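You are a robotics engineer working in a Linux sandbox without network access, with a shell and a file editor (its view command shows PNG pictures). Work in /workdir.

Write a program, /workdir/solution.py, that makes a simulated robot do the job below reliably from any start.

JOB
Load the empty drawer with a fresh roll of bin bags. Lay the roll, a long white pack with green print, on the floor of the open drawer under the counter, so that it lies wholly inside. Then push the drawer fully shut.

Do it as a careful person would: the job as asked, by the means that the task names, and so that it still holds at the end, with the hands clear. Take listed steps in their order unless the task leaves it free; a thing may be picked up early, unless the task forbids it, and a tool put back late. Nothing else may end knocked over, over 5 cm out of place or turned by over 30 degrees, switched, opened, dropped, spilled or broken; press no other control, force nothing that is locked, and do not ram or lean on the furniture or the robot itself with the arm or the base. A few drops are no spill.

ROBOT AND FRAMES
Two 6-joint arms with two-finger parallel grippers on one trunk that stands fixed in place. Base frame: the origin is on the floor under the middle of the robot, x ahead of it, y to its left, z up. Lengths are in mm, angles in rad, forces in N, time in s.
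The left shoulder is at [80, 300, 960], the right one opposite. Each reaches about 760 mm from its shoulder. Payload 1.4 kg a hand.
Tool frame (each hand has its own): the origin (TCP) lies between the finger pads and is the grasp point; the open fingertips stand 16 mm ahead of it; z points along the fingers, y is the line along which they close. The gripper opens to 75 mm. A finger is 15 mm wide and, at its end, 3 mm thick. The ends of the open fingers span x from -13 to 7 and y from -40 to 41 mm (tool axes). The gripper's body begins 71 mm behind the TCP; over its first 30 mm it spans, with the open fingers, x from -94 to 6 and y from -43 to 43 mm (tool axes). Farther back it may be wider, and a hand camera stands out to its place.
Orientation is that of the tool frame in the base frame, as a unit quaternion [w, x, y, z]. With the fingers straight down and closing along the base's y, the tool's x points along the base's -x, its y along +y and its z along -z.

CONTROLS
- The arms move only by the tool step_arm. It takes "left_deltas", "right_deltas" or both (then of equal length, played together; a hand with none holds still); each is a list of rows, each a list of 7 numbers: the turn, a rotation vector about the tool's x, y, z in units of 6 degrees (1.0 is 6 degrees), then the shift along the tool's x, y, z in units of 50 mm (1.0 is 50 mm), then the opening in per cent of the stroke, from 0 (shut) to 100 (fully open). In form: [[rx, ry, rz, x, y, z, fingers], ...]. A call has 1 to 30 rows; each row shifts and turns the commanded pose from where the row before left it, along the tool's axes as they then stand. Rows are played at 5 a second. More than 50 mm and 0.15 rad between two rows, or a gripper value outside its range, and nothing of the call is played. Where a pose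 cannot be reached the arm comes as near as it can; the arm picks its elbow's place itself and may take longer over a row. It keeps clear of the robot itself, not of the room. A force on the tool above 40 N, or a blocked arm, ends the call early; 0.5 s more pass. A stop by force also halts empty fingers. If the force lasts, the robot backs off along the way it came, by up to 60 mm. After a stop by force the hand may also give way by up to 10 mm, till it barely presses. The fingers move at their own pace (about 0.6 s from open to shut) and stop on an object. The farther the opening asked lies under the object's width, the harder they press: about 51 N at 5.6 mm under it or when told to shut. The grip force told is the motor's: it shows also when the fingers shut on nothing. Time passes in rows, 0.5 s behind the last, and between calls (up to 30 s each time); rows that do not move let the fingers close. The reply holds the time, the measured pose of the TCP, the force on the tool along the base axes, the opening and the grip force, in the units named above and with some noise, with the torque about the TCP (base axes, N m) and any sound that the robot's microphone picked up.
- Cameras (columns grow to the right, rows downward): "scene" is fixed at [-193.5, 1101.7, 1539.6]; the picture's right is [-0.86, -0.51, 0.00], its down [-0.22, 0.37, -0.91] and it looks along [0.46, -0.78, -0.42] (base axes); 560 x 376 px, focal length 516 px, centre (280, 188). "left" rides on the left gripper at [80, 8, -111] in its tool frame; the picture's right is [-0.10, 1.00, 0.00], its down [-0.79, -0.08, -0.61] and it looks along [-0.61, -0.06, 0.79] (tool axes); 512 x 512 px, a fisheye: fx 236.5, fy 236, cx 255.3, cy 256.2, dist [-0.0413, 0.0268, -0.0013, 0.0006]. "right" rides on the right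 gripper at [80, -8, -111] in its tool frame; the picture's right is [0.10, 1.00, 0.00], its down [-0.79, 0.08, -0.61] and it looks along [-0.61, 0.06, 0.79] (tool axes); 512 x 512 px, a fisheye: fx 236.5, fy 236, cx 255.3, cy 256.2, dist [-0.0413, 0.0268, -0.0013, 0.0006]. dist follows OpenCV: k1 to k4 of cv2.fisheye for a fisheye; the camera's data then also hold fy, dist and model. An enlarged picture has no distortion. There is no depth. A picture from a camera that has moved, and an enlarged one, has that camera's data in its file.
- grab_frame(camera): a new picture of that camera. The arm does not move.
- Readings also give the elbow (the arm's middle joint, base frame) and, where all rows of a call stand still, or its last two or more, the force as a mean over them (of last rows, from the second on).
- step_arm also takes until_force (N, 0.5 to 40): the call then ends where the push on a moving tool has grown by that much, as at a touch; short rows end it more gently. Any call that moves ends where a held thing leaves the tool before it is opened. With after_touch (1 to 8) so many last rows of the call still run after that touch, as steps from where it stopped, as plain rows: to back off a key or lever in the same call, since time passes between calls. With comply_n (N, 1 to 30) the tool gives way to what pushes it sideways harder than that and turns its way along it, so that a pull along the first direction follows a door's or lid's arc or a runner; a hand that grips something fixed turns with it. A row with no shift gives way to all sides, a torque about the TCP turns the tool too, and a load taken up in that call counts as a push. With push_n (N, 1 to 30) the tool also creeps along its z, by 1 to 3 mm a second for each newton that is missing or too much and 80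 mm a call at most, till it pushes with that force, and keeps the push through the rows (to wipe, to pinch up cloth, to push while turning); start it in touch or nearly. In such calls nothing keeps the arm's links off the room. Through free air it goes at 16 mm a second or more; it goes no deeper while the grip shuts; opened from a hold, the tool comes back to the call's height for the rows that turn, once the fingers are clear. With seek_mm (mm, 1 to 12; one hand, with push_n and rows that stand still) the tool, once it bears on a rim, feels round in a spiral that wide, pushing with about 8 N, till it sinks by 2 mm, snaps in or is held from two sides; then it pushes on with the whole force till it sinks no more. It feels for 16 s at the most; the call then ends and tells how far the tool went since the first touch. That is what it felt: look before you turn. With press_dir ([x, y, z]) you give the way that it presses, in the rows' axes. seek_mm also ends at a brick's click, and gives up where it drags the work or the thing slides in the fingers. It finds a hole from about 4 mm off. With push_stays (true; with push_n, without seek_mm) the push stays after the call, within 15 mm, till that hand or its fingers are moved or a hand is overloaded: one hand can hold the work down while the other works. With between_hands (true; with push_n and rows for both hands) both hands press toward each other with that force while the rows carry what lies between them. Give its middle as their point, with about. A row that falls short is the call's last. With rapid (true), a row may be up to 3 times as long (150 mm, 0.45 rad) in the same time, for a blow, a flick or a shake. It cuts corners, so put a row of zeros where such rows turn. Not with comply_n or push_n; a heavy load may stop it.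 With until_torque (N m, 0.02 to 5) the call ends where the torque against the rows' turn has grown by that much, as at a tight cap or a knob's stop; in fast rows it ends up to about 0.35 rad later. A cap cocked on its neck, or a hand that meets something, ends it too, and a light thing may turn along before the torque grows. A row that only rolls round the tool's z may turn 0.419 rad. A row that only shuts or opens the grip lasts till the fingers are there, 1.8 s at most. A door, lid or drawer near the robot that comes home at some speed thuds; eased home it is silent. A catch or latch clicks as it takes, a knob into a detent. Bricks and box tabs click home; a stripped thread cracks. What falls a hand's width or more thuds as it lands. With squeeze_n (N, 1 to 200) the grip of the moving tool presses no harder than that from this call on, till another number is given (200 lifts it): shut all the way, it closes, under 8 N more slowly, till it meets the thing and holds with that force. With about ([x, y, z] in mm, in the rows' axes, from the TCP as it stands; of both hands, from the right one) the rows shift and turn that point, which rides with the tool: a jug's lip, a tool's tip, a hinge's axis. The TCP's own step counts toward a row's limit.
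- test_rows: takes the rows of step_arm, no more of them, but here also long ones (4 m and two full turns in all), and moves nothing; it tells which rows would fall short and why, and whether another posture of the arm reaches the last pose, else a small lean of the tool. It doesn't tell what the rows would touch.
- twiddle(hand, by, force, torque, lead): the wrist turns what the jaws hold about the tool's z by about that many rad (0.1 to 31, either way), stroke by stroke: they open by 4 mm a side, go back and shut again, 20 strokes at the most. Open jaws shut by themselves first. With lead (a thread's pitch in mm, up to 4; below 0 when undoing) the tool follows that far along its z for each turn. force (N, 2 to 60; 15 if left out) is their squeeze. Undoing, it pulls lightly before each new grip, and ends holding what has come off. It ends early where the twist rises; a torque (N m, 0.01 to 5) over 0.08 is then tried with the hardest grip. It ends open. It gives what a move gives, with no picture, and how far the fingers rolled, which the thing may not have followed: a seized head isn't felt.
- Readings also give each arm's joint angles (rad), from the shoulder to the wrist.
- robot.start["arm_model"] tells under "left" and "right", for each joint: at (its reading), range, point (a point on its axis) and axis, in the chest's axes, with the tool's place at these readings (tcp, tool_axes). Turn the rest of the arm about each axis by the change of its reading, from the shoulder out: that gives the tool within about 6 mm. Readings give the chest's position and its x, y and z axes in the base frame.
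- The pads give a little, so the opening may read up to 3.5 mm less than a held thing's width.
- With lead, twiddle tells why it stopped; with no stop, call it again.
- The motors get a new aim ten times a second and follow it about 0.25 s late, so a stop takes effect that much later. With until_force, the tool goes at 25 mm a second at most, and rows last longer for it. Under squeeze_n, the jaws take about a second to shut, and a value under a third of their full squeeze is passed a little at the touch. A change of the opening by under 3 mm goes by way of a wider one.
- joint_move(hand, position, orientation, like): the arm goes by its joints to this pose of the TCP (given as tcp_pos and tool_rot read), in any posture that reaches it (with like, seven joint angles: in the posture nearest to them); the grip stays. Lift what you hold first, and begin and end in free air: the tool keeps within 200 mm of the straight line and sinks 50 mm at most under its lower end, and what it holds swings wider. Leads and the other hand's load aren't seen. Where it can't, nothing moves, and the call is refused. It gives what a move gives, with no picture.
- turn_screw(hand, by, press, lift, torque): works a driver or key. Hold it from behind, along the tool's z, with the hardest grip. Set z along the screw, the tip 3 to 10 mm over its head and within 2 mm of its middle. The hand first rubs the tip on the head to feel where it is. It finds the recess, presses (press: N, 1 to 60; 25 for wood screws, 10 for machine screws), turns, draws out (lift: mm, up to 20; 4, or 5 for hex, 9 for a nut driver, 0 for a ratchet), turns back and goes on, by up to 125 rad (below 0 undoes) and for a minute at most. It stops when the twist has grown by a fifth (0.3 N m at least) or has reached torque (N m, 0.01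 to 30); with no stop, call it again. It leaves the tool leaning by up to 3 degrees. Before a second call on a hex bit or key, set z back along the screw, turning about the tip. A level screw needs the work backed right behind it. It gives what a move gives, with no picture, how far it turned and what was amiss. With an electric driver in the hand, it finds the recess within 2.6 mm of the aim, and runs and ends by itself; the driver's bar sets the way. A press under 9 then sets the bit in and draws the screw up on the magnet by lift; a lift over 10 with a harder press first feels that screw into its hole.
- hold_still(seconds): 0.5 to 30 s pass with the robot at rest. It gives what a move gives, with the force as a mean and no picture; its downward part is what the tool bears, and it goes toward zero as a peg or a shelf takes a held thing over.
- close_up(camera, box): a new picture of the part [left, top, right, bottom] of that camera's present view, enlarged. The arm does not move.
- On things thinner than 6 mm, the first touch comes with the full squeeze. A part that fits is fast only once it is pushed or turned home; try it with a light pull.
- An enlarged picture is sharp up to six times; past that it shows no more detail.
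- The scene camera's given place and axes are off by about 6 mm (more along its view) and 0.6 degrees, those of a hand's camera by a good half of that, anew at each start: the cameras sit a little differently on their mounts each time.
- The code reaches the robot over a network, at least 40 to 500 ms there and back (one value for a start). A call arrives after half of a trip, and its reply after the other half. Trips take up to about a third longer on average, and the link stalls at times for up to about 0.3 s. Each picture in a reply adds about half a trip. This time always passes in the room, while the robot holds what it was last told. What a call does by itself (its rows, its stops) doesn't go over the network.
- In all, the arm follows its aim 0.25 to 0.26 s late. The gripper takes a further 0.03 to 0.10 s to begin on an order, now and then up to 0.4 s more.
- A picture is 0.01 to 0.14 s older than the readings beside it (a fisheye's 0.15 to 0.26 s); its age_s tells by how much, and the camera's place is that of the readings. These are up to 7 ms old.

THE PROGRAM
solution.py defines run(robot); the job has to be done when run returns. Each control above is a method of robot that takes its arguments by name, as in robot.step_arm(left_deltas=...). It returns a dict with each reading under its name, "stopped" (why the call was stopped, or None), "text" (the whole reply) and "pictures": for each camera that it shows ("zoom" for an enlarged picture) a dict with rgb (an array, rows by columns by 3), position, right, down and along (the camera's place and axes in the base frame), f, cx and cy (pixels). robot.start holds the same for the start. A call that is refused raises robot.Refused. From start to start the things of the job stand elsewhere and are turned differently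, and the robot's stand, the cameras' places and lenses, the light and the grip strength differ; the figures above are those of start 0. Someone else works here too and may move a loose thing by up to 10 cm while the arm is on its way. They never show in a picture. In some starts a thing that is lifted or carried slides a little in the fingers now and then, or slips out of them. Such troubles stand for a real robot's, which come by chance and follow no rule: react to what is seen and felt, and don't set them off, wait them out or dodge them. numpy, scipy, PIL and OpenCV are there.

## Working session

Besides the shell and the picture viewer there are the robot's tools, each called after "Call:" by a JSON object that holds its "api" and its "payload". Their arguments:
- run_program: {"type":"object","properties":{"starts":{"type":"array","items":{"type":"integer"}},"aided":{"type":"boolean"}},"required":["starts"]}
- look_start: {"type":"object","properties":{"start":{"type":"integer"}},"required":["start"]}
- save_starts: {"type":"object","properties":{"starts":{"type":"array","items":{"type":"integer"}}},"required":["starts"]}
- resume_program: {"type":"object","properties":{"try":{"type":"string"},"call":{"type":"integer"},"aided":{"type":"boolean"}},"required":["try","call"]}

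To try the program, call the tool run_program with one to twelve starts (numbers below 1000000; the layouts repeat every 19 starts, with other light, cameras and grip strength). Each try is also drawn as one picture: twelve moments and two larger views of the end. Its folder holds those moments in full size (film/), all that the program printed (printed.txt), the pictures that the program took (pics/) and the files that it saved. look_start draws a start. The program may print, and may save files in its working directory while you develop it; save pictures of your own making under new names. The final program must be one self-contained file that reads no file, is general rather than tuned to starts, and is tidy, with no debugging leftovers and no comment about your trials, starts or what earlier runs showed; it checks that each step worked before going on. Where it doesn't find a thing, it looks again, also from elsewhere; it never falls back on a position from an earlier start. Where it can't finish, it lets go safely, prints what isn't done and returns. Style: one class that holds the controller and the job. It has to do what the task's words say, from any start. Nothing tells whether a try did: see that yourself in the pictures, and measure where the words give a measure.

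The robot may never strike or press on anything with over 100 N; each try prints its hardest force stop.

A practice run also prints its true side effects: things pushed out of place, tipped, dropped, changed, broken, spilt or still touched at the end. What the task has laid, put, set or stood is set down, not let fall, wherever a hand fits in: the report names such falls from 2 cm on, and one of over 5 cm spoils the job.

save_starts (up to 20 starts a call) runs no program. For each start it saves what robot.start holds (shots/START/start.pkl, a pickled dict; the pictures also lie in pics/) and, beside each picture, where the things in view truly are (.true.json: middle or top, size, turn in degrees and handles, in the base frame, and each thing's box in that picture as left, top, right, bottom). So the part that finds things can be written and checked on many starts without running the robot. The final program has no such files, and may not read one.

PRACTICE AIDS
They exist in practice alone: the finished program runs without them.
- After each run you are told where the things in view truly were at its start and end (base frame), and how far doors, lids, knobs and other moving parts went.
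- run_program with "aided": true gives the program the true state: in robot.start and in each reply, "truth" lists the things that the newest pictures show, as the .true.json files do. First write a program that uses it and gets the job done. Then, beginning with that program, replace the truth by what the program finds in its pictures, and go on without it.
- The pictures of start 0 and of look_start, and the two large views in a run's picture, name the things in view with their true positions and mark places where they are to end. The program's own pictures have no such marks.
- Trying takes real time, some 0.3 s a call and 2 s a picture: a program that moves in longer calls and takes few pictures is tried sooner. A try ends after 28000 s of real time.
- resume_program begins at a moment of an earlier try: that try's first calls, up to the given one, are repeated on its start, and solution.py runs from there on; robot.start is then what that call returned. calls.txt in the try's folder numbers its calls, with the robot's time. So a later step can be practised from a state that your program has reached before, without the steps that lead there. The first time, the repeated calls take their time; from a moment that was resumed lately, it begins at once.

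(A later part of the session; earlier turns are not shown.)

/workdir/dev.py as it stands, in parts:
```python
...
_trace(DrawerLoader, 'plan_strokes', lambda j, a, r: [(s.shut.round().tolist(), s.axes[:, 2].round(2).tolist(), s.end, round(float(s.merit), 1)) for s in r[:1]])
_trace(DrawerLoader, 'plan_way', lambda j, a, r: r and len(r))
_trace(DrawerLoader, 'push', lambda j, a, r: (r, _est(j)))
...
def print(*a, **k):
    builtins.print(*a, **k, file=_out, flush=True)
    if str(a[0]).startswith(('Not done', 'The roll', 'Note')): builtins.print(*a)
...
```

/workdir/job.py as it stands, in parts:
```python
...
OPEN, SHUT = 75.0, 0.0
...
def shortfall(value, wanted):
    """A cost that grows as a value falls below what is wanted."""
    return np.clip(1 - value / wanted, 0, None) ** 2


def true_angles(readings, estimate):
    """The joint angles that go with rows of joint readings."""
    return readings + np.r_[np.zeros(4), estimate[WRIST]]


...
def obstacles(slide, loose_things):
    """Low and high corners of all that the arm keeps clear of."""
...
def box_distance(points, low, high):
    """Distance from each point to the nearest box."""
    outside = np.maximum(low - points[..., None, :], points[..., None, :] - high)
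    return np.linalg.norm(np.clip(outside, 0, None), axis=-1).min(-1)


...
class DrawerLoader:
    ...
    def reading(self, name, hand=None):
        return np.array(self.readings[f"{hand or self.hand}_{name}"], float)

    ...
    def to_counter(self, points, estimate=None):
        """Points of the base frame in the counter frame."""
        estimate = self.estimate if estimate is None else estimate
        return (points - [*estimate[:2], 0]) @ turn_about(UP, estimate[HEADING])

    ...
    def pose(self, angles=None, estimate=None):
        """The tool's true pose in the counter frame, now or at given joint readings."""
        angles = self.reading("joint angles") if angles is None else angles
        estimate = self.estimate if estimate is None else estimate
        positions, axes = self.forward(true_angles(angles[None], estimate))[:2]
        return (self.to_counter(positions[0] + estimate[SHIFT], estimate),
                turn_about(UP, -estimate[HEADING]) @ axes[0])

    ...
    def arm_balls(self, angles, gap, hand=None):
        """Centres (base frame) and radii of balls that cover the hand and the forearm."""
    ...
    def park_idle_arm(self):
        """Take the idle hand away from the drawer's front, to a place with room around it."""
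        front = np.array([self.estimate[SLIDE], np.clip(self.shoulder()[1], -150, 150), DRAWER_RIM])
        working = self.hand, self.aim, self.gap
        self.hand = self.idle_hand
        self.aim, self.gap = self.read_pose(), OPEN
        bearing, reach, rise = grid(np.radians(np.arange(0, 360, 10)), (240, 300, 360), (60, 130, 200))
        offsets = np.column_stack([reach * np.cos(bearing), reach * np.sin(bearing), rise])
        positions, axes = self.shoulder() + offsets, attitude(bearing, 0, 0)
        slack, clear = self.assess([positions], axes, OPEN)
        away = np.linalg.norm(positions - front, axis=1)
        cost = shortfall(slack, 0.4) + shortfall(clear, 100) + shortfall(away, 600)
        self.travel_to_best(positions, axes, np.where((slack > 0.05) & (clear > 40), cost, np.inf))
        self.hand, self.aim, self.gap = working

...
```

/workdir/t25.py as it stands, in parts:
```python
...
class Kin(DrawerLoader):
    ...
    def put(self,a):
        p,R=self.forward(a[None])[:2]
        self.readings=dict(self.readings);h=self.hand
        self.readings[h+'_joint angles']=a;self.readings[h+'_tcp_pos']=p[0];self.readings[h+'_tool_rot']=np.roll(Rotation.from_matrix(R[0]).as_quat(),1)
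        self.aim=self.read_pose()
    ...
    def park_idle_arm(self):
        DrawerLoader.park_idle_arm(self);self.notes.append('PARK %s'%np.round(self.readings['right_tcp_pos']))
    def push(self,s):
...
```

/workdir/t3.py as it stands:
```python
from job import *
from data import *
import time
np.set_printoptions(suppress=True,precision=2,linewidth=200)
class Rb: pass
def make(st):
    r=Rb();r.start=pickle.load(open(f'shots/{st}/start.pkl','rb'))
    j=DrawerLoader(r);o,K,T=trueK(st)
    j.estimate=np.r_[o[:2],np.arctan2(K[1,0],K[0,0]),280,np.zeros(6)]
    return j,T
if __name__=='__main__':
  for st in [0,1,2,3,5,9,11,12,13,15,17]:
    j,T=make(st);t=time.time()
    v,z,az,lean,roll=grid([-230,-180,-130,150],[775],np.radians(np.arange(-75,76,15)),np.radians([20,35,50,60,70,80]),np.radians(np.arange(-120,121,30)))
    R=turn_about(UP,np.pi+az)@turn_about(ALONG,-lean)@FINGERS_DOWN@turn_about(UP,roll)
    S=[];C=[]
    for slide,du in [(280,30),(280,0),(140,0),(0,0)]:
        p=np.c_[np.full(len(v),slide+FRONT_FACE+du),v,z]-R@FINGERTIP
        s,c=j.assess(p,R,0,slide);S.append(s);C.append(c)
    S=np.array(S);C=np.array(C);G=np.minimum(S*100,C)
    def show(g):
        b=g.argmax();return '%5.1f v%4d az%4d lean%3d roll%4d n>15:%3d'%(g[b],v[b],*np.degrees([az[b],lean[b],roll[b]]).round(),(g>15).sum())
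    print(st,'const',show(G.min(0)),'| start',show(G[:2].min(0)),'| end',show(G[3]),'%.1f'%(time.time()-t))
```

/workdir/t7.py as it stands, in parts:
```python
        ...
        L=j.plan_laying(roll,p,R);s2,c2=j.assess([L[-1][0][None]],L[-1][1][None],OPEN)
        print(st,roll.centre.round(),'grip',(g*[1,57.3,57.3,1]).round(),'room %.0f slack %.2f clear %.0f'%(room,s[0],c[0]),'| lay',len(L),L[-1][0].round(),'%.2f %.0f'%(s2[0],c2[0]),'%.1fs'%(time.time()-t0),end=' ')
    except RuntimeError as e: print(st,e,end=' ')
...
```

```bash
cd /workdir && export OMP_NUM_THREADS=1 OPENBLAS_NUM_THREADS=1 && python3 - <<'EOF'
s=open('job.py').read()
s=s.replace('''        away = np.linalg.norm(positions - front, axis=1)
        cost = shortfall(slack, 0.4) + shortfall(clear, 100) + shortfall(away, 600)
''','''        cost = (shortfall(slack, 0.4) + shortfall(clear, 80)
                + 4 * shortfall(np.linalg.norm(positions - front, axis=1), 550)
                + np.linalg.norm(positions - self.pose()[0], axis=1) / 1500)
''')
open('job.py','w').write(s)
EOF
cat > t26.py <<'EOF'
from t25 import *
for st in [3,190003,190022,190041,190060,190079,190098,190117,190136,0,1,2,4,5,9,11,13,15,17]:
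    j0,T=make(st);j=Kin(j0.robot);j.estimate=j0.estimate.copy();j.notes=[]
    j.put(np.array([0,0.4,0,1.5,0.7,1.57,0]))
    j.park_idle_arm();j.park_idle_arm()
    j.hand='right';c,r=j.arm_balls(j.reading('joint angles')[None],OPEN)
    print(st,np.round(j.robot.start['right_tcp_pos']),j.notes,'room %.0f'%(box_distance(j.to_counter(c),*obstacles(280,True))-r).min())
EOF
python3 t26.py
```

```text
3 [ 316. -104.  971.] ['r way3 clr 128/51', 'PARK [  81. -539.  979.]', 'r way1 clr 86/86', 'PARK [  81. -539.  979.]'] room 86
190003 [ 263.  -74. 1006.] ['r way3 clr 75/39', 'PARK [  81. -539.  979.]', 'r way1 clr 86/86', 'PARK [  81. -539.  979.]'] room 86
190022 [269. -51. 970.] ['r way3 clr 81/40', 'PARK [  81. -539.  979.]', 'r way1 clr 86/86', 'PARK [  81. -539.  979.]'] room 86
190041 [318. -98. 971.] ['r way3 clr 127/49', 'PARK [  81. -539.  979.]', 'r way1 clr 86/86', 'PARK [  81. -539.  979.]'] room 86
190060 [264. -65. 971.] ['r way3 clr 77/45', 'PARK [  81. -539.  979.]', 'r way1 clr 86/86', 'PARK [  81. -539.  979.]'] room 86
190079 [ 257.  -92. 1006.] ['r way3 clr 70/35', 'PARK [  81. -539.  979.]', 'r way1 clr 86/86', 'PARK [  81. -539.  979.]'] room 86
190098 [269. -40. 971.] ['r way3 clr 82/44', 'PARK [  81. -539.  979.]', 'r way1 clr 86/86', 'PARK [  81. -539.  979.]'] room 86
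190117 [320. -97. 971.] ['r way3 clr 126/48', 'PARK [  81. -539.  979.]', 'r way1 clr 86/86', 'PARK [  81. -539.  979.]'] room 86
190136 [259. -83. 999.] ['r way3 clr 72/38', 'PARK [  81. -539.  979.]', 'r way1 clr 86/86', 'PARK [  81. -539.  979.]'] room 86
0 [ 397. -298.  884.] ['r way3 clr 39/39', 'PARK [  81. -539.  979.]', 'r way1 clr 86/86', 'PARK [  81. -539.  979.]'] room 86
1 [ 308. -302.  885.] ['r way3 clr 51/37', 'PARK [  39. -539.  979.]', 'r way1 clr 79/79', 'PARK [  39. -539.  979.]'] room 79
2 [ 246. -313.  877.] ['r way1 clr 5/5', 'PARK [ 257. -162.  979.]', 'r way1 clr 80/80', 'PARK [ 257. -162.  979.]'] room 80
4 [ 240. -312.  873.] ['r way1 clr 7/7', 'PARK [ 257. -162.  979.]', 'r way1 clr 80/80', 'PARK [ 257. -162.  979.]'] room 80
5 [ 389. -219.  886.] ['PARK [ 389. -219.  886.]', 'PARK [ 389. -219.  886.]'] room 12
9 [ 306. -298.  884.] ['r way1 clr 53/53', 'PARK [ 299. -279.  979.]', 'r way1 clr 78/78', 'PARK [ 299. -279.  979.]'] room 78
11 [ 306. -300.  884.] ['r way1 clr 53/53', 'PARK [ 299. -279.  979.]', 'r way1 clr 78/78', 'PARK [ 299. -279.  979.]'] room 78
13 [ 398. -301.  884.] ['r way1 clr 167/156', 'PARK [ 300. -300.  979.]', 'r way1 clr 156/156', 'PARK [ 300. -300.  979.]'] room 499
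15 [ 307. -302.  885.] ['r way3 clr 51/38', 'PARK [  39. -539.  979.]', 'r way1 clr 79/79', 'PARK [  39. -539.  979.]'] room 79
17 [ 398. -303.  884.] ['r way3 clr 87/37', 'PARK [ 161. -518.  979.]', 'r way1 clr 76/76', 'PARK [ 161. -518.  979.]'] room 76
```

View /workdir/shots/190060/pics/000_scene.png

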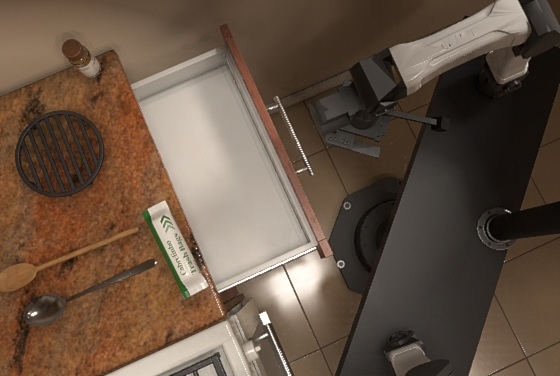

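```bash
cd /workdir && export OMP_NUM_THREADS=1 OPENBLAS_NUM_THREADS=1 && sed -i 's/axis=1), 550)/axis=1), 450)/' job.py && python3 t26.py; (python3 t25.py 3 20 3 190003 190022 190041 190060 190079 190098 190117 190136 0 1 2 4 5 5 6 15 15 17 17 > my/a.txt &  python3 t25.py 4 20 6 7 8 9 10 11 12 13 14 15 16 17 18 190003 190022 190060 5 7 10 15 > my/b.txt; wait); cat my/a.txt my/b.txt
```

```text
3 [ 316. -104.  971.] ['r way1 clr 128/86', 'PARK [ 299. -321.  979.]', 'r way1 clr 86/86', 'PARK [ 299. -321.  979.]'] room 86
190003 [ 263.  -74. 1006.] ['r way1 clr 75/75', 'PARK [ 299. -321.  979.]', 'r way1 clr 86/86', 'PARK [ 299. -321.  979.]'] room 86
190022 [269. -51. 970.] ['r way1 clr 81/81', 'PARK [ 299. -321.  979.]', 'r way1 clr 86/86', 'PARK [ 299. -321.  979.]'] room 86
190041 [318. -98. 971.] ['r way1 clr 127/86', 'PARK [ 299. -321.  979.]', 'r way1 clr 86/86', 'PARK [ 299. -321.  979.]'] room 86
190060 [264. -65. 971.] ['r way1 clr 77/77', 'PARK [ 299. -321.  979.]', 'r way1 clr 86/86', 'PARK [ 299. -321.  979.]'] room 86
190079 [ 257.  -92. 1006.] ['r way1 clr 70/70', 'PARK [ 299. -321.  979.]', 'r way1 clr 86/86', 'PARK [ 299. -321.  979.]'] room 86
190098 [269. -40. 971.] ['r way1 clr 82/82', 'PARK [ 299. -321.  979.]', 'r way1 clr 86/86', 'PARK [ 299. -321.  979.]'] room 86
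190117 [320. -97. 971.] ['r way1 clr 126/86', 'PARK [ 299. -321.  979.]', 'r way1 clr 86/86', 'PARK [ 299. -321.  979.]'] room 86
190136 [259. -83. 999.] ['r way1 clr 72/72', 'PARK [ 299. -321.  979.]', 'r way1 clr 86/86', 'PARK [ 299. -321.  979.]'] room 86
0 [ 397. -298.  884.] ['r way1 clr 39/39', 'PARK [ 299. -321.  979.]', 'r way1 clr 86/86', 'PARK [ 299. -321.  979.]'] room 86
1 [ 308. -302.  885.] ['r way1 clr 51/51', 'PARK [ 299. -279.  979.]', 'r way1 clr 79/79', 'PARK [ 299. -279.  979.]'] room 79
2 [ 246. -313.  877.] ['r way1 clr 5/5', 'PARK [ 257. -162.  979.]', 'r way1 clr 80/80', 'PARK [ 257. -162.  979.]'] room 80
4 [ 240. -312.  873.] ['r way1 clr 7/7', 'PARK [ 257. -162.  979.]', 'r way1 clr 80/80', 'PARK [ 257. -162.  979.]'] room 80
5 [ 389. -219.  886.] ['r way1 clr 12/12', 'PARK [ 292. -238.  979.]', 'r way1 clr 78/78', 'PARK [ 292. -238.  979.]'] room 78
9 [ 306. -298.  884.] ['r way1 clr 53/53', 'PARK [ 299. -279.  979.]', 'r way1 clr 78/78', 'PARK [ 299. -279.  979.]'] room 78
11 [ 306. -300.  884.] ['r way1 clr 53/53', 'PARK [ 299. -279.  979.]', 'r way1 clr 78/78', 'PARK [ 299. -279.  979.]'] room 78
13 [ 398. -301.  884.] ['r way1 clr 167/156', 'PARK [ 300. -300.  979.]', 'r way1 clr 156/156', 'PARK [ 300. -300.  979.]'] room 499
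15 [ 307. -302.  885.] ['r way1 clr 51/51', 'PARK [ 299. -279.  979.]', 'r way1 clr 79/79', 'PARK [ 299. -279.  979.]'] room 79
17 [ 398. -303.  884.] ['r way1 clr 87/64', 'PARK [ 277. -402.  979.]', 'r way1 clr 76/76', 'PARK [ 277. -402.  979.]'] room 76
3 ok r way1 clr 56/56 | PARK [ 276. -394.  970.] | m8:16 | l way3 clr 94/27 | push v-163 z790 ->0 (23) 6s
190003 ok r way1 clr 78/78 | PARK [ 289. -327.  982.] | m8:16 | l way3 clr 90/20 | push v-163 z790 ->0 (23) 5s
190022 ok r way1 clr 82/69 | PARK [ 298. -318.  976.] | m8:16 | l way3 clr 90/16 | push v-163 z790 ->0 (22) 6s
190041 ok r way1 clr 85/85 | PARK [ 298. -306.  984.] | m8:16 | l way3 clr 91/23 | push v-78 z850 ->65 (19) | l way3 clr 28/28 | push v-162 z788 ->0 (24) 9s
190060 ok r way1 clr 79/76 | PARK [ 297. -326.  976.] | m8:16 | l way3 clr 90/23 | push v-163 z790 ->0 (23) 5s
190079 ok r way1 clr 62/62 | PARK [ 296. -367.  978.] | m8:16 | l way3 clr 91/27 | push v-78 z850 ->65 (19) | l way3 clr 28/27 | push v-223 z787 ->0 (24) 8s
190098 ok r way1 clr 52/52 | PARK [ 277. -284.  985.] | m8:14 | l way3 clr 91/25 | push v-77 z855 ->65 (18) | l way3 clr 29/28 | push v-223 z787 ->0 (24) 8s
190117 ok l way3 clr 88/20 | push v-150 z855 ->65 (12) | l way1 clr 40/25 | push v-223 z787 ->0 (24) 5s
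190136 ok r way1 clr 68/68 | PARK [ 305. -326.  983.] | m8:16 | l way3 clr 96/27 | push v-163 z790 ->0 (23) 6s
0 ok l way3 clr 79/27 | push v-78 z850 ->65 (19) | l way3 clr 28/26 | push v-223 z787 ->0 (24) 8s
1 ok l way3 clr 79/19 | push v-157 z791 ->0 (20) 6s
2 ok l way3 clr 83/25 | push v152 z781 ->0 (24) 6s
4 ok l way3 clr 83/27 | push v152 z781 ->0 (24) 7s
5 ok l way3 clr 79/20 | push v-157 z791 ->0 (20) 5s
5 ok l way3 clr 78/25 | push v-73 z855 ->65 (20) | l way3 clr 29/25 | push v-163 z787 ->0 (24) 9s
6 ok l way3 clr 77/24 | push v-72 z856 ->65 (20) | l way3 clr 29/25 | push v-163 z787 ->0 (24) 9s
15 ok l way3 clr 81/21 | push v-77 z854 ->65 (17) | l way3 clr 29/24 | push v-162 z788 ->0 (24) 10s
15 ok l way3 clr 80/21 | push v-5 z856 ->65 (19) | l way3 clr 29/28 | push v-223 z787 ->0 (24) 8s
17 ok l way3 clr 90/24 | push v-163 z790 ->0 (23) 5s
17 ok l way3 clr 90/26 | push v-78 z850 ->65 (19) | l way3 clr 28/27 | push v-223 z787 ->0 (24) 8s
6 ok l way3 clr 79/23 | push v-7 z855 ->65 (18) | l way3 clr 29/25 | push v-163 z787 ->0 (24) 9s
7 ok l way3 clr 76/26 | push v-2 z856 ->65 (20) | l way3 clr 29/27 | push v162 z780 ->0 (24) 8s
8 ok l way3 clr 78/22 | push v-5 z856 ->65 (19) | l way3 clr 29/28 | push v-223 z787 ->0 (24) 8s
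9 ok l way3 clr 70/25 | push v-157 z791 ->0 (20) 5s
10 ok l way3 clr 69/26 | push v-72 z856 ->65 (20) | l way3 clr 29/26 | push v-223 z785 ->0 (24) 8s
11 ok l way3 clr 66/28 | push v-163 z787 ->0 (24) 5s
12 ok l way3 clr 95/28 | push v-163 z787 ->0 (24) 4s
13 ok l way3 clr 86/24 | push v-168 z785 ->0 (24) 4s
14 ok l way3 clr 80/26 | push v-8 z850 ->65 (19) | l way3 clr 28/28 | push v-223 z787 ->0 (24) 8s
15 ok l way3 clr 64/19 | push v-5 z856 ->65 (19) | l way3 clr 29/26 | push v-162 z788 ->0 (24) 8s
16 ok l way3 clr 100/20 | push v-217 z791 ->0 (21) 5s
17 ok l way3 clr 80/16 | push v-78 z849 ->65 (19) | l way3 clr 28/26 | push v-162 z788 ->0 (24) 11s
18 ok l way3 clr 90/27 | push v-163 z790 ->0 (23) 4s
190003 ok r way1 clr 64/64 | PARK [ 312. -326.  974.] | m8:16 | l way3 clr 91/16 | push v-163 z790 ->0 (22) 7s
190022 ok r way1 clr 78/78 | PARK [ 299. -274.  977.] | m8:16 | l way3 clr 90/23 | push v-142 z856 ->65 (20) | l way1 clr 42/28 | push v-223 z787 ->0 (24) 7s
190060 ok r way1 clr 74/74 | PARK [ 292. -358.  981.] | m8:16 | l way3 clr 90/27 | push v-163 z790 ->0 (23) 6s
5 ok l way3 clr 80/24 | push v-73 z855 ->65 (20) | l way3 clr 29/26 | push v-163 z787 ->0 (24) 10s
7 ok l way3 clr 81/27 | push v-73 z855 ->65 (20) | l way3 clr 29/26 | push v-163 z787 ->0 (24) 9s
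10 ok l way3 clr 76/22 | push v-8 z850 ->65 (19) | l way3 clr 28/25 | push v-162 z780 ->0 (24) 8s
15 ok l way3 clr 80/21 | push v-7 z855 ->65 (18) | l way3 clr 29/25 | push v-162 z788 ->0 (24) 8s
```

```bash
cd /workdir && sed -i "s/^_trace(DrawerLoader, 'plan_way'/_trace(DrawerLoader, 'park_idle_arm', lambda j, a, r: j.readings['right_tcp_pos'])\n_trace(DrawerLoader, 'plan_way'/" dev.py && cat job.py dev.py > solution.py && python3 -c "import solution" && rm -f trace.txt && cat sm.py && export OMP_NUM_THREADS=1 && python3 sm.py 011 125
```

```text
import sys,glob,re
for d in sorted(glob.glob('runs/'+sys.argv[1]+'_*'),key=lambda d:int(d.split('start')[-1])):
    T=open(d+'/trace.txt').read().split('\n');print('==',d[5:])
    for l in T:
        l=re.sub(r' \(\d+\.\ds\)','',l)
        if l.startswith(('find_roll','plan_grip','Not','The','push','plan_strokes')) or 'good False' in l or 'plan_way None' in l or ("['" in l): print('  ',l.strip()[:int(sys.argv[2]) if sys.argv[2:] else 150])
== 011_start19
   find_roll [ -38.1 -124.3  937. ] head 177.3 score 0.92 | true [ -39. -124.  937.] head 178.0 tilt 2
   plan_grip [-1. 26. -7.  0.]
   find_roll [ -41.5 -122.7  937. ] head 177.9 score 0.90 | true [ -39. -124.  937.] head 178.0 tilt 2
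   find_roll [ -41.  -123.2  937. ] head 177.8 score 0.84 | true [ -39. -124.  937.] head 178.0 tilt 2
   #20 step n=11 t=42.9 K [ 94.6 -26.  792.9] F [2.4, -1.1, -1.5] gap 49.7 {'until_force': 8} ['stopped in row 10 (left hand): t
   find_roll [ 98.6 -29.1 795. ] head 0.2 score 0.80 | true [100. -28. 794.] head 0.0 tilt 2
   plan_strokes [([-17.0, -78.0, 850.0], [-0.88, 0.32, -0.34], 65, 19.5)]
   push (np.False_, 'xy 624 130 head 224.2 slide 78.7 wrist [ 1.2 -4.1  1. ] shift [ 1.3  0.5 -2.6] | true 632 152 slide 83')
   plan_strokes [([-15.0, -223.0, 787.0], [-0.94, 0.0, -0.34], 0, 24.3)]
   #40 step n=14 t=97.5 K [ -20.2 -227.2  791.9] F [0.5, -0.7, 0.3] gap 0.2 {'until_force': 18} ['heard: click', 'stopped in row
   push (np.True_, 'xy 624 130 head 224.3 slide 0.0 wrist [ 1.1 -3.9  0.8] shift [1.3 0.1 0.5] | true 631 152 slide -0')
   The roll lies in the drawer, and the drawer is shut.
== 011_start21
   find_roll [ -48.8 -147.   937. ] head 0.4 score 0.85 | true [ -50. -146.  937.] head 180.0 tilt 2
   plan_grip [ -1.  40. -21.   0.]
   find_roll [-53.3 -65.8 937. ] head 0.3 score 0.93 | true [-50. -62. 937.] head 1.0 tilt 2
   find_roll [-53.3 -65.3 937. ] head 0.9 score 0.92 | true [-50. -62. 937.] head 1.0 tilt 2
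   plan_grip [  1.  33. -28.   0.]
   find_roll [-55.2 -64.  937. ] head 179.6 score 0.90 | true [-50. -62. 937.] head 1.0 tilt 2
   find_roll [-55.6 -64.8 937. ] head 178.9 score 0.88 | true [-50. -62. 937.] head 1.0 tilt 2
   #24 step n=11 t=53.6 K [ 79.6 -29.8 804.2] F [1.0, 0.9, -1.5] gap 49.1 {'until_force': 8} ['stopped in row 9 (left hand): the
   find_roll [ 74.3 -30.5 795. ] head 179.6 score 0.73 | true [ 77. -26. 794.] head 180.0 tilt 2
   plan_strokes [([-16.0, 152.0, 781.0], [-0.93, 0.34, -0.17], 0, 23.8)]
   #35 step n=30 t=88.5 K [ 47.1 156.8 778.6] F [-1.2, 1.3, 1.0] gap 0.2 {'until_force': 18} ['stopped in row 21 (left hand): th
   #36 step n=10 t=90.3 K [ 39.  160.4 779.7] F [1.1, -1.0, -0.1] gap 0.2 {'until_force': 20} ['stopped in row 4 (left hand): th
   #37 step n=9 t=93.9 K [-12.9 159.8 781.6] F [3.2, -0.8, -2.1] gap 0.2 {'until_force': 24} ['heard: click', 'stopped in row 6 
   push (np.True_, 'xy 637 427 head 224.7 slide 0.0 wrist [-0.8 -1.3  1.5] shift [-1.5 -1.4  4.2] | true 631 435 slide 0')
   The roll lies in the drawer, and the drawer is shut.
== 011_start22
   find_roll [ -34.1 -142.7  937. ] head 175.9 score 0.96 | true [ -35. -141.  937.] head 176.0 tilt 2
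   plan_grip [-1. 26. -7.  0.]
   find_roll [-50.5 -56.1 937. ] head 176.5 score 0.91 | true [-46. -53. 937.] head 177.0 tilt 2
   find_roll [-50.3 -51.9 937. ] head 176.3 score 0.91 | true [-46. -53. 937.] head 177.0 tilt 2
   plan_grip [ -1.  33. -14.   0.]
   find_roll [-49.9 -53.8 937. ] head 176.6 score 0.93 | true [-46. -53. 937.] head 177.0 tilt 2
   find_roll [-49.1 -55.  937. ] head 177.0 score 0.89 | true [-46. -53. 937.] head 177.0 tilt 2
   #24 step n=10 t=58.2 K [ 77.7 -28.8 799.2] F [0.3, -1.1, -0.5] gap 49.4 {'until_force': 8} ['stopped in row 9 (left hand): th
   find_roll [ 83.1 -31.  795. ] head 1.4 score 0.76 | true [ 85. -29. 794.] head 1.0 tilt 2
   plan_strokes []
   Not done: push the drawer shut (the drawer's front is out of reach).
== 011_start24
   find_roll [ -51.1 -199.6  937. ] head 0.5 score 0.94 | true [ -50. -201.  937.] head 180.0 tilt 2
   plan_grip [-1. 26. -7.  0.]
   find_roll [ -51.3 -205.8  937. ] head 0.9 score 0.95 | true [ -50. -201.  937.] head 180.0 tilt 2
   find_roll [ -50.4 -205.4  937. ] head 0.3 score 0.89 | true [ -50. -201.  937.] head 180.0 tilt 2
   #20 step n=11 t=44.6 K [ 98.8 -27.8 791.8] F [0.5, -0.2, -0.3] gap 49.5 {'until_force': 8} ['stopped in row 9 (left hand): th
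   find_roll [100.8 -27.4 795. ] head 180.0 score 0.84 | true [100. -23. 794.] head 180.0 tilt 2
   plan_strokes [([-18.0, -72.0, 856.0], [-0.82, 0.0, -0.57], 65, 19.9)]
   push (np.False_, 'xy 566 223 head 225.1 slide 73.0 wrist [-0.9  0.6 -1.7] shift [ 0.2  0.3 -0.5] | true 561 223 slide 72')
   plan_strokes [([-15.0, -163.0, 787.0], [-0.94, 0.0, -0.34], 0, 24.2)]
   #40 step n=13 t=98.3 K [ -14.3 -168.6  788.5] F [-0.5, -0.4, -2.5] gap 0.0 {'until_force': 18} ['heard: click', 'stopped in r
   push (np.True_, 'xy 567 224 head 225.2 slide 0.0 wrist [-1.1  0.8 -1.9] shift [-0.1 -1.1  2.4] | true 561 223 slide -0')
   The roll lies in the drawer, and the drawer is shut.
== 011_start28
   find_roll [-23.6 -44.2 937. ] head 172.1 score 0.89 | true [-24. -43. 937.] head 173.0 tilt 2
   plan_grip [ -1.  33. -14.   0.]
   find_roll [-25.3 -46.3 937. ] head 172.1 score 0.91 | true [-24. -43. 937.] head 173.0 tilt 2
   find_roll [-27.7 -47.8 937. ] head 172.0 score 0.90 | true [-24. -43. 937.] head 173.0 tilt 2
   #17 step n=8 t=32.8 K [ 72.8 -29.8 972.6] F [0.1, 0.4, -0.7] gap 0.0  ['heard: thud', 'stopped in row 8 (left hand): the held
   find_roll [ 58.5 -41.6 795. ] head 171.1 score 0.65 | true [ 57. -35. 793.] head 172.0 tilt 53
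   plan_grip [ -1.  26. -21.   0.]
   find_roll [ 58.7 -28.9 795. ] head 172.8 score 0.71 | true [ 57. -35. 793.] head 172.0 tilt 53
   find_roll [ 52.  -13.1 795. ] head 171.2 score 0.66 | true [ 57. -35. 793.] head 172.0 tilt 53
   #35 step n=11 t=65.7 K [ 79.1 -28.4 804.8] F [0.0, 0.2, 0.0] gap 53.3 {'until_force': 8} ['stopped in row 8 (left hand): the 
   find_roll [ 78.6 -37.4 795. ] head 178.4 score 0.66 | true [ 77. -36. 793.] head 0.0 tilt 53
   plan_strokes [([-19.0, -217.0, 791.0], [-0.77, -0.28, -0.57], 0, 20.9)]
   #46 step n=30 t=101.5 K [ -19.4 -221.8  794.2] F [0.7, -0.7, -0.3] gap 0.1 {'until_force': 18} ['heard: click', 'stopped in r
   push (np.True_, 'xy 628 233 head 226.3 slide 0.0 wrist [ 1.7  4.1 -1.5] shift [ 3.4 -1.9 -0.1] | true 631 223 slide 0')
   The roll lies in the drawer, and the drawer is shut.
== 011_start30
   find_roll [-36.4 -53.3 937. ] head 170.2 score 0.87 | true [-36. -48. 937.] head 174.0 tilt 2
   plan_grip [ -1.  47. -21.  18.]
   find_roll [-34.9 -54.4 937. ] head 172.5 score 0.93 | true [-36. -48. 937.] head 174.0 tilt 2
   find_roll [-44.7 -48.9 937. ] head 166.4 score 0.64 | true [-36. -48. 937.] head 174.0 tilt 2
   #17 step n=10 t=33.0 K [ 64.4   3.1 970.6] F [-9.3, 0.7, -1.6] gap 0.0  ['stopped in row 10 (left hand): the held thing left 
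   look #20 good False matched 19 xy 717 289 head 225.0 slide 279.2 wrist [-2.2 -0.3 -1. ] shift [1.  0.8 0.7] | true 702 294 sl
   find_roll [ 19.4 -89.9 937. ] head 174.7 score 0.61 | true [ -3. -37. 937.] head 174.0 tilt 2
   plan_grip [ -1.  33. -21.   0.]
   find_roll [-74.9 -22.9 937. ] head 174.1 score 0.74 | true [-73. -18. 935.] head 177.0 tilt 55
   find_roll [-75.1 -21.9 937. ] head 173.8 score 0.73 | true [-73. -18. 935.] head 177.0 tilt 55
   plan_grip [ -1.  54. -28.  36.]
   find_roll [-76.7 -21.  937. ] head 175.7 score 0.70 | true [-73. -18. 935.] head 177.0 tilt 55
   find_roll [-86.9 -23.4 937. ] head 164.2 score 0.61 | true [-73. -18. 935.] head 177.0 tilt 55
   #38 step n=11 t=74.3 K [ 80.1  -9.8 802.7] F [0.7, -0.5, -1.0] gap 52.8 {'until_force': 8} ['stopped in row 7 (left hand): th
   find_roll [ 78.1  28.8 795. ] head 0.2 score 0.63 | true [ 78.  30. 792.] head 1.0 tilt 55
   plan_strokes [([-15.0, -223.0, 787.0], [-0.94, 0.0, -0.34], 0, 24.3)]
   #49 step n=30 t=110.4 K [ -14.1 -224.   791.6] F [0.4, -0.4, 0.0] gap 0.2 {'until_force': 18} ['heard: click', 'stopped in ro
   push (np.True_, 'xy 717 290 head 225.0 slide 0.0 wrist [-2.3 -0.1 -1.2] shift [0.4 0.6 2.9] | true 702 293 slide -0')
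   The roll lies in the drawer, and the drawer is shut.
== 011_start32
   find_roll [ -53.5 -160.6  937. ] head 177.2 score 0.85 | true [ -50. -156.  937.] head 0.0 tilt 2
   plan_grip [ 1. 26. -7.  0.]
   find_roll [ -51.7 -155.9  937. ] head 0.8 score 0.90 | true [ -50. -156.  937.] head 0.0 tilt 2
   find_roll [ -51.5 -156.   937. ] head 0.6 score 0.83 | true [ -50. -156.  937.] head 0.0 tilt 2
   #19 step n=11 t=45.2 K [115.1 -56.7 792.4] F [-0.9, -0.3, -0.1] gap 49.4 {'until_force': 8} ['stopped in row 10 (left hand): 
   find_roll [117.3 -60.  795. ] head 14.7 score 0.82 | true [116. -55. 794.] head 14.0 tilt 2
   plan_strokes [([-18.0, -223.0, 790.0], [-0.82, 0.0, -0.57], 0, 23.8)]
   #30 step n=30 t=82.8 K [ -20.5 -227.   786. ] F [0.8, 0.0, 0.4] gap 0.3 {'until_force': 18} ['heard: click', 'stopped in row 
   push (np.True_, 'xy 633 561 head 271.0 slide 0.0 wrist [ 2.8  0.6 -4.1] shift [ 0.9  0.2 -1.9] | true 639 554 slide -0')
   The roll lies in the drawer, and the drawer is shut.
== 011_start34
   find_roll [ -37.4 -186.9  937. ] head 172.8 score 0.94 | true [ -43. -185.  937.] head 174.0 tilt 2
   plan_grip [-1. 26. -7.  0.]
   find_roll [ -43.7 -191.2  937. ] head 173.6 score 0.94 | true [ -43. -185.  937.] head 174.0 tilt 2
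   find_roll [ -43.6 -189.6  937. ] head 173.8 score 0.89 | true [ -43. -185.  937.] head 174.0 tilt 2
   #20 step n=11 t=44.2 K [ 95.7 -54.9 794.9] F [4.5, -1.8, -2.1] gap 49.9 {'until_force': 8} ['stopped in row 10 (left hand): t
   find_roll [100.9 -52.5 795. ] head 165.5 score 0.80 | true [ 98. -52. 794.] head 165.0 tilt 2
   plan_strokes [([-19.0, -77.0, 855.0], [-0.77, 0.28, -0.57], 65, 18.2)]
   push (np.False_, 'xy 586 143 head 224.8 slide 76.6 wrist [-5.5 -0.8  1. ] shift [1.  0.1 3.7] | true 560 151 slide 74')
   plan_strokes [([-15.0, -223.0, 787.0], [-0.94, 0.0, -0.34], 0, 24.3)]
   #40 step n=13 t=96.3 K [ -12.3 -227.8  788.7] F [-1.6, 0.3, 0.4] gap 0.0 {'until_force': 18} ['heard: click', 'stopped in row
   push (np.True_, 'xy 587 144 head 225.0 slide 0.0 wrist [-5.4 -0.6  0.9] shift [-0.  -0.8  5.9] | true 561 152 slide -0')
   The roll lies in the drawer, and the drawer is shut.
== 011_start36
   find_roll [ -47.7 -172.6  937. ] head 179.9 score 0.95 | true [ -50. -168.  937.] head 180.0 tilt 2
   plan_grip [-1. 26.  0.  0.]
   find_roll [ -51.  -170.4  937. ] head 0.7 score 0.92 | true [ -50. -168.  937.] head 180.0 tilt 2
   find_roll [ -50.4 -170.2  937. ] head 1.2 score 0.82 | true [ -50. -168.  937.] head 180.0 tilt 2
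   #20 step n=11 t=43.0 K [100.1 -55.1 796.6] F [-0.1, 0.5, -1.1] gap 49.7 {'until_force': 8} ['stopped in row 10 (left hand): t
   find_roll [104.6 -56.3 795. ] head 165.9 score 0.82 | true [102. -56. 794.] head 165.0 tilt 2
   plan_strokes [([-20.0, -75.0, 856.0], [-0.77, 0.28, -0.57], 65, 19.4)]
   push (np.False_, 'xy 618 73 head 224.2 slide 78.8 wrist [ 3.  -0.6  1.4] shift [ 1.3 -2.1 -6.3] | true 631 81 slide 78')
   plan_strokes [([-16.0, -162.0, 788.0], [-0.94, 0.0, -0.34], 0, 24.3)]
   #40 step n=14 t=99.0 K [ -13.3 -170.5  781.7] F [-0.7, -2.3, -0.7] gap 0.1 {'until_force': 18} ['heard: click', 'stopped in r
   push (np.True_, 'xy 618 75 head 224.4 slide 0.0 wrist [ 3.1 -0.6  1.3] shift [ 1.8 -3.8 -4.3] | true 631 81 slide -0')
   The roll lies in the drawer, and the drawer is shut.
== 011_start39
   find_roll [ -50.4 -186.2  937. ] head 179.7 score 0.92 | true [ -50. -186.  937.] head 180.0 tilt 2
   plan_grip [-1. 19. -7.  0.]
   find_roll [ -51.8 -186.9  937. ] head 0.1 score 0.95 | true [ -50. -186.  937.] head 180.0 tilt 2
   find_roll [ -51.3 -186.4  937. ] head 180.0 score 0.92 | true [ -50. -186.  937.] head 180.0 tilt 2
   #18 step n=12 t=35.4 K [ 98.  -61.2 971.1] F [-0.2, -0.2, -0.5] gap 0.0  ['heard: thud', 'stopped in row 12 (left hand): the 
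   find_roll [ 60.7 -57.2 795. ] head 3.2 score 0.60 | true [ 56. -83. 792.] head 3.0 tilt 55
   plan_grip [  1.  12. -21.   0.]
   look #24 good False matched 23 xy 584 183 head 225.0 slide 280.5 wrist [ 2.7 -0.5  3. ] shift [ 0.7  0.1 -1.9] | true 596 187
   find_roll [ 61.1 -57.2 795. ] head 2.4 score 0.67 | true [ 56. -83. 792.] head 3.0 tilt 55
   find_roll [ 57.5 -62.7 795. ] head 2.0 score 0.70 | true [ 56. -83. 792.] head 3.0 tilt 55
   #34 step n=10 t=62.4 K [ 79.6 -59.2 802.3] F [-0.1, -0.5, -0.9] gap 53.2 {'until_force': 8} ['stopped in row 8 (left hand): t
   find_roll [ 79.  -59.4 795. ] head 0.9 score 0.65 | true [ 76. -87. 792.] head 1.0 tilt 55
   plan_strokes [([-18.0, -72.0, 856.0], [-0.82, 0.0, -0.57], 65, 19.9)]
   push (np.False_, 'xy 584 182 head 224.8 slide 73.6 wrist [ 2.9 -0.2  3.6] shift [ 0.1  0.7 -4.8] | true 596 188 slide 73')
   plan_strokes [([-15.0, -223.0, 787.0], [-0.94, 0.0, -0.34], 0, 24.3)]
   #54 step n=14 t=112.3 K [ -13.7 -224.2  789.5] F [-0.3, -1.1, 0.3] gap 0.1 {'until_force': 18} ['heard: click', 'stopped in r
   push (np.True_, 'xy 584 183 head 225.0 slide 0.0 wrist [2.7 0.  3.4] shift [-0.4 -0.6 -0.1] | true 596 187 slide 0')
   The roll lies in the drawer, and the drawer is shut.
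```

Call:
{"api": "run_program", "payload": {"starts": [22,190060,190079,190098], "aided": true}}

```text
start 22: the program ran to its end; ended at 142 s after 48 calls; force stops 0; side effects: none; picture: runs/013_start22/film.png
truly, at the start (base frame, mm): roll of trash bags middle [557.0, 276.0, 937.0], turned -41.0 degrees; dish cupboard drawer inside top [648.0, 169.0, 768.0], turned -45.0 degrees; dish cupboard drawer middle [602.0, 122.0, 786.0], slid to 280.0 (shut 0.0, open 475.0); gas range back right knob middle [276.0, 484.0, 856.0], turned to 0.0 degrees (shut 0.0, open 160.0); gas range front right knob middle [347.0, 413.0, 856.0], turned to 0.0 degrees (shut 0.0, open 160.0); front right burner cap middle [395.0, 595.0, 935.0], turned -45.0 degrees; gas range oven dial middle [135.0, 625.0, 856.0], turned to 0.0 degrees (shut 0.0, open 230.0); right range grate middle [477.0, 730.0, 934.0], turned -45.0 degrees
truly, at the end (base frame, mm): dish cupboard drawer middle [800.0, 320.0, 786.0], slid to -0.0 (shut 0.0, open 475.0); gas range front right knob middle [347.0, 413.0, 856.0], turned to 0.0 degrees (shut 0.0, open 160.0); serving spoon middle [681.0, 408.0, 921.0], turned 45.0 degrees; wooden spoon middle [752.0, 366.0, 918.0], turned 43.0 degrees; front right burner cap middle [395.0, 595.0, 935.0], turned -45.0 degrees; gas range back right knob middle [276.0, 484.0, 856.0], turned to 0.0 degrees (shut 0.0, open 160.0)
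truly, parts that move: dish cupboard drawer slides from 0 (shut) to 475 (open) mm: 280 at the start, -0 to 280 on the way, -0 at the end; gas range back right knob turns from 0 (shut) to 160 (open) degrees: 0 at the start, 0 to 0 on the way, 0 at the end; gas range front right knob turns from 0 (shut) to 160 (open) degrees: 0 at the start, 0 to 0 on the way, 0 at the end; gas range oven dial turns from 0 (shut) to 230 (open) degrees: 0 at the start, 0 to 0 on the way, 0 at the end; dish cupboard door turns from 0 (shut) to 94 (open) degrees: 0 at the start, 0 to 0 on the way, 0 at the end
The roll lies in the drawer, and the drawer is shut.

start 190060: the program ran to its end; ended at 123 s after 41 calls; force stops 0; side effects: none; picture: runs/013_start190060/film.png
truly, at the start (base frame, mm): roll of trash bags middle [556.0, 277.0, 937.0], turned -41.0 degrees; dish cupboard drawer middle [602.0, 123.0, 786.0], slid to 280.0 (shut 0.0, open 475.0); gas range back right knob middle [276.0, 484.0, 856.0], turned to 0.0 degrees (shut 0.0, open 160.0); gas range front right knob middle [347.0, 413.0, 856.0], turned to 0.0 degrees (shut 0.0, open 160.0); front right burner cap middle [394.0, 596.0, 935.0], turned -45.0 degrees; gas range oven dial middle [134.0, 625.0, 856.0], turned to 0.0 degrees (shut 0.0, open 230.0); right range grate middle [476.0, 731.0, 934.0], turned -45.0 degrees
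truly, at the end (base frame, mm): dish cupboard drawer middle [800.0, 321.0, 786.0], slid to -0.0 (shut 0.0, open 475.0); gas range front right knob middle [347.0, 413.0, 856.0], turned to 0.0 degrees (shut 0.0, open 160.0); serving spoon middle [681.0, 408.0, 921.0], turned 45.0 degrees; wooden spoon middle [751.0, 366.0, 918.0], turned 43.0 degrees
truly, parts that move: dish cupboard drawer slides from 0 (shut) to 475 (open) mm: 280 at the start, -0 to 280 on the way, -0 at the end; gas range back right knob turns from 0 (shut) to 160 (open) degrees: 0 at the start, 0 to 0 on the way, 0 at the end; gas range front right knob turns from 0 (shut) to 160 (open) degrees: 0 at the start, 0 to 0 on the way, 0 at the end; gas range oven dial turns from 0 (shut) to 230 (open) degrees: 0 at the start, 0 to 0 on the way, 0 at the end; dish cupboard door turns from 0 (shut) to 94 (open) degrees: 0 at the start, 0 to 0 on the way, 0 at the end
The roll lies in the drawer, and the drawer is shut.

start 190079: the program ran to its end; ended at 104 s after 40 calls; force stops 0; side effects: none; picture: runs/013_start190079/film.png
truly, at the start (base frame, mm): roll of trash bags middle [557.0, 276.0, 937.0], turned -41.0 degrees; dish cupboard drawer inside top [648.0, 169.0, 768.0], turned -45.0 degrees; dish cupboard drawer middle [602.0, 122.0, 786.0], slid to 280.0 (shut 0.0, open 475.0); gas range front right knob middle [347.0, 413.0, 856.0], turned to 0.0 degrees (shut 0.0, open 160.0); gas range back right knob middle [276.0, 484.0, 856.0], turned to 0.0 degrees (shut 0.0, open 160.0); front right burner cap middle [395.0, 595.0, 935.0], turned -45.0 degrees; serving spoon middle [681.0, 408.0, 921.0], turned 45.0 degrees; wooden spoon middle [752.0,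 366.0, 918.0], turned 43.0 degrees
truly, at the end (base frame, mm): dish cupboard drawer middle [800.0, 320.0, 786.0], slid to -0.0 (shut 0.0, open 475.0); gas range front right knob middle [347.0, 413.0, 856.0], turned to 0.0 degrees (shut 0.0, open 160.0); serving spoon middle [681.0, 408.0, 921.0], turned 45.0 degrees; wooden spoon middle [752.0, 366.0, 918.0], turned 43.0 degrees; gas range back right knob middle [276.0, 484.0, 856.0], turned to 0.0 degrees (shut 0.0, open 160.0)
truly, parts that move: dish cupboard drawer slides from 0 (shut) to 475 (open) mm: 280 at the start, -0 to 280 on the way, -0 at the end; gas range front right knob turns from 0 (shut) to 160 (open) degrees: 0 at the start, 0 to 0 on the way, 0 at the end; gas range back right knob turns from 0 (shut) to 160 (open) degrees: 0 at the start, 0 to 0 on the way, 0 at the end; dish cupboard door turns from 0 (shut) to 94 (open) degrees: 0 at the start, 0 to 0 on the way, 0 at the end
The roll lies in the drawer, and the drawer is shut.

start 190098: the program ran to its end; ended at 111 s after 42 calls; force stops 0; side effects: none; picture: runs/013_start190098/film.png
truly, at the start (base frame, mm): roll of trash bags middle [556.0, 277.0, 937.0], turned -41.0 degrees; dish cupboard drawer inside top [648.0, 169.0, 768.0], turned -45.0 degrees; dish cupboard drawer middle [602.0, 123.0, 786.0], slid to 280.0 (shut 0.0, open 475.0); gas range front right knob middle [347.0, 413.0, 856.0], turned to 0.0 degrees (shut 0.0, open 160.0); gas range back right knob middle [276.0, 484.0, 856.0], turned to 0.0 degrees (shut 0.0, open 160.0); front right burner cap middle [394.0, 596.0, 935.0], turned -45.0 degrees; serving spoon middle [681.0, 408.0, 921.0], turned 45.0 degrees; wooden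 spoon middle [751.0, 366.0, 918.0], turned 43.0 degrees
truly, at the end (base frame, mm): dish cupboard drawer middle [800.0, 321.0, 786.0], slid to -0.0 (shut 0.0, open 475.0); gas range front right knob middle [347.0, 413.0, 856.0], turned to 0.0 degrees (shut 0.0, open 160.0); serving spoon middle [681.0, 408.0, 921.0], turned 45.0 degrees; wooden spoon middle [751.0, 366.0, 918.0], turned 43.0 degrees; front right burner cap middle [394.0, 596.0, 935.0], turned -45.0 degrees
truly, parts that move: dish cupboard drawer slides from 0 (shut) to 475 (open) mm: 280 at the start, -0 to 280 on the way, -0 at the end; gas range front right knob turns from 0 (shut) to 160 (open) degrees: 0 at the start, 0 to 0 on the way, 0 at the end; gas range back right knob turns from 0 (shut) to 160 (open) degrees: 0 at the start, 0 to 0 on the way, 0 at the end; dish cupboard door turns from 0 (shut) to 94 (open) degrees: 0 at the start, 0 to 0 on the way, 0 at the end
The roll lies in the drawer, and the drawer is shut.
```

```bash
cd /workdir && grep -hE -B3 "^park" runs/013_*/trace.txt | cut -c1-150; python3 sm.py 013 125 | grep -vE "find_roll"
```

```text
plan_strokes (1.1s) []
plan_way (0.0s) 1
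   #31 step n=17 t=74.3 K [570.9 106.6 977.7] F [5.1, 1.2, 1.8] gap 75.0  
park_idle_arm (0.1s) [299.8, -318.0, 975.2]
--
plan_strokes (0.9s) []
plan_way (0.0s) 1
   #30 step n=16 t=61.5 K [568.7  96.6 978.1] F [6.4, 0.5, 2.0] gap 75.1  
park_idle_arm (0.1s) [296.5, -317.3, 977.9]
--
plan_strokes (1.0s) []
plan_way (0.0s) 1
   #32 step n=17 t=64.9 K [574.2  90.6 977.1] F [3.3, 1.0, 1.3] gap 75.2  
park_idle_arm (0.1s) [299.6, -310.7, 978.2]
--
plan_strokes (1.1s) []
plan_way (0.0s) 1
   #31 step n=17 t=76.8 K [567.1 105.  978.1] F [3.1, 0.0, 1.6] gap 75.1  
park_idle_arm (0.1s) [299.2, -312.0, 979.0]
== 013_start22
   plan_grip [-1. 26. -7.  0.]
   plan_grip [-1. 33. -7.  0.]
   #25 step n=11 t=61.3 K [ 97.6 -24.6 795.4] F [3.9, -2.4, -1.6] gap 49.5 {'until_force': 8} ['stopped in row 10 (left hand): t
   plan_strokes []
   plan_strokes [([-18.0, -142.0, 856.0], [-0.82, 0.0, -0.57], 65, 19.9)]
   push (np.False_, 'xy 626 155 head 225.1 slide 76.8 wrist [-0.8  2.6  2.7] shift [ 0.8 -4.3 -5. ] | true 631 152 slide 80')
   plan_strokes [([-15.0, -223.0, 787.0], [-0.94, 0.0, -0.34], 0, 24.3)]
   #44 step n=14 t=122.2 K [ -16.2 -226.8  791.2] F [1.1, -1.3, -0.6] gap 0.3 {'until_force': 18} ['heard: click', 'stopped in r
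   push (np.True_, 'xy 627 157 head 225.4 slide 0.0 wrist [-0.9  2.8  2.6] shift [-0.5 -5.6 -1.3] | true 631 152 slide -0')
   The roll lies in the drawer, and the drawer is shut.
== 013_start190060
   plan_grip [-1. 26. -7.  0.]
   plan_grip [-1. 26. -7.  0.]
   #25 step n=11 t=59.2 K [ 99.3 -58.6 795.3] F [1.0, -0.5, -1.1] gap 49.3 {'until_force': 8} ['stopped in row 10 (left hand): t
   plan_strokes []
   plan_strokes [([-18.0, -163.0, 790.0], [-0.82, 0.0, -0.57], 0, 21.4)]
   #37 step n=30 t=104.5 K [ -17.7 -170.1  787. ] F [0.0, -1.7, 0.2] gap 0.0 {'until_force': 18} ['heard: click', 'stopped in ro
   push (np.True_, 'xy 634 155 head 225.2 slide 0.0 wrist [-0.7  2.5  2.4] shift [ 0.8 -1.8  2.9] | true 631 152 slide -0')
   The roll lies in the drawer, and the drawer is shut.
== 013_start190079
   plan_grip [-1. 26. -7.  0.]
   plan_grip [ -1.  26. -14.   0.]
   #24 step n=11 t=48.7 K [ 76.6 -26.5 799. ] F [-0.8, -0.1, 0.4] gap 49.6 {'until_force': 8} ['stopped in row 11 (left hand): t
   plan_strokes []
   plan_strokes [([-18.0, -163.0, 790.0], [-0.82, 0.0, -0.57], 0, 22.1)]
   #36 step n=30 t=87.7 K [ -22.5 -166.6  785.5] F [0.4, -0.2, 1.4] gap 0.0 {'until_force': 18} ['heard: click', 'stopped in row
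   push (np.True_, 'xy 634 153 head 225.7 slide 0.0 wrist [-0.7  2.4  2.9] shift [ 3.4 -2.5  0.9] | true 631 152 slide -0')
   The roll lies in the drawer, and the drawer is shut.
== 013_start190098
   plan_grip [-1. 26. -7.  0.]
   plan_grip [-1. 33. -7.  0.]
   #24 step n=10 t=46.6 K [ 98.6 -27.9 812.7] F [2.1, -1.9, -1.8] gap 49.3 {'until_force': 8} ['stopped in row 6 (left hand): th
   #25 step n=11 t=48.6 K [ 96.7 -20.7 813.1] F [5.2, -1.9, -0.4] gap 49.0 {'until_force': 12} ['stopped in row 6 (left hand): t
   #26 step n=13 t=51.7 K [ 91.8  -4.2 812.1] F [0.3, 0.2, 1.9] gap 49.0 {'until_force': 16} ['stopped in row 11 (left hand): th
   plan_strokes []
   plan_strokes [([-18.0, -163.0, 790.0], [-0.82, 0.0, -0.57], 0, 22.6)]
   #38 step n=30 t=93.7 K [ -17.7 -164.8  784.7] F [-2.4, 1.0, 1.3] gap 0.0 {'until_force': 18} ['heard: click', 'stopped in row
   push (np.True_, 'xy 632 159 head 225.7 slide 0.0 wrist [-0.7  1.8  2.6] shift [ 1.3 -2.6 -0.8] | true 631 152 slide -0')
   The roll lies in the drawer, and the drawer is shut.
```

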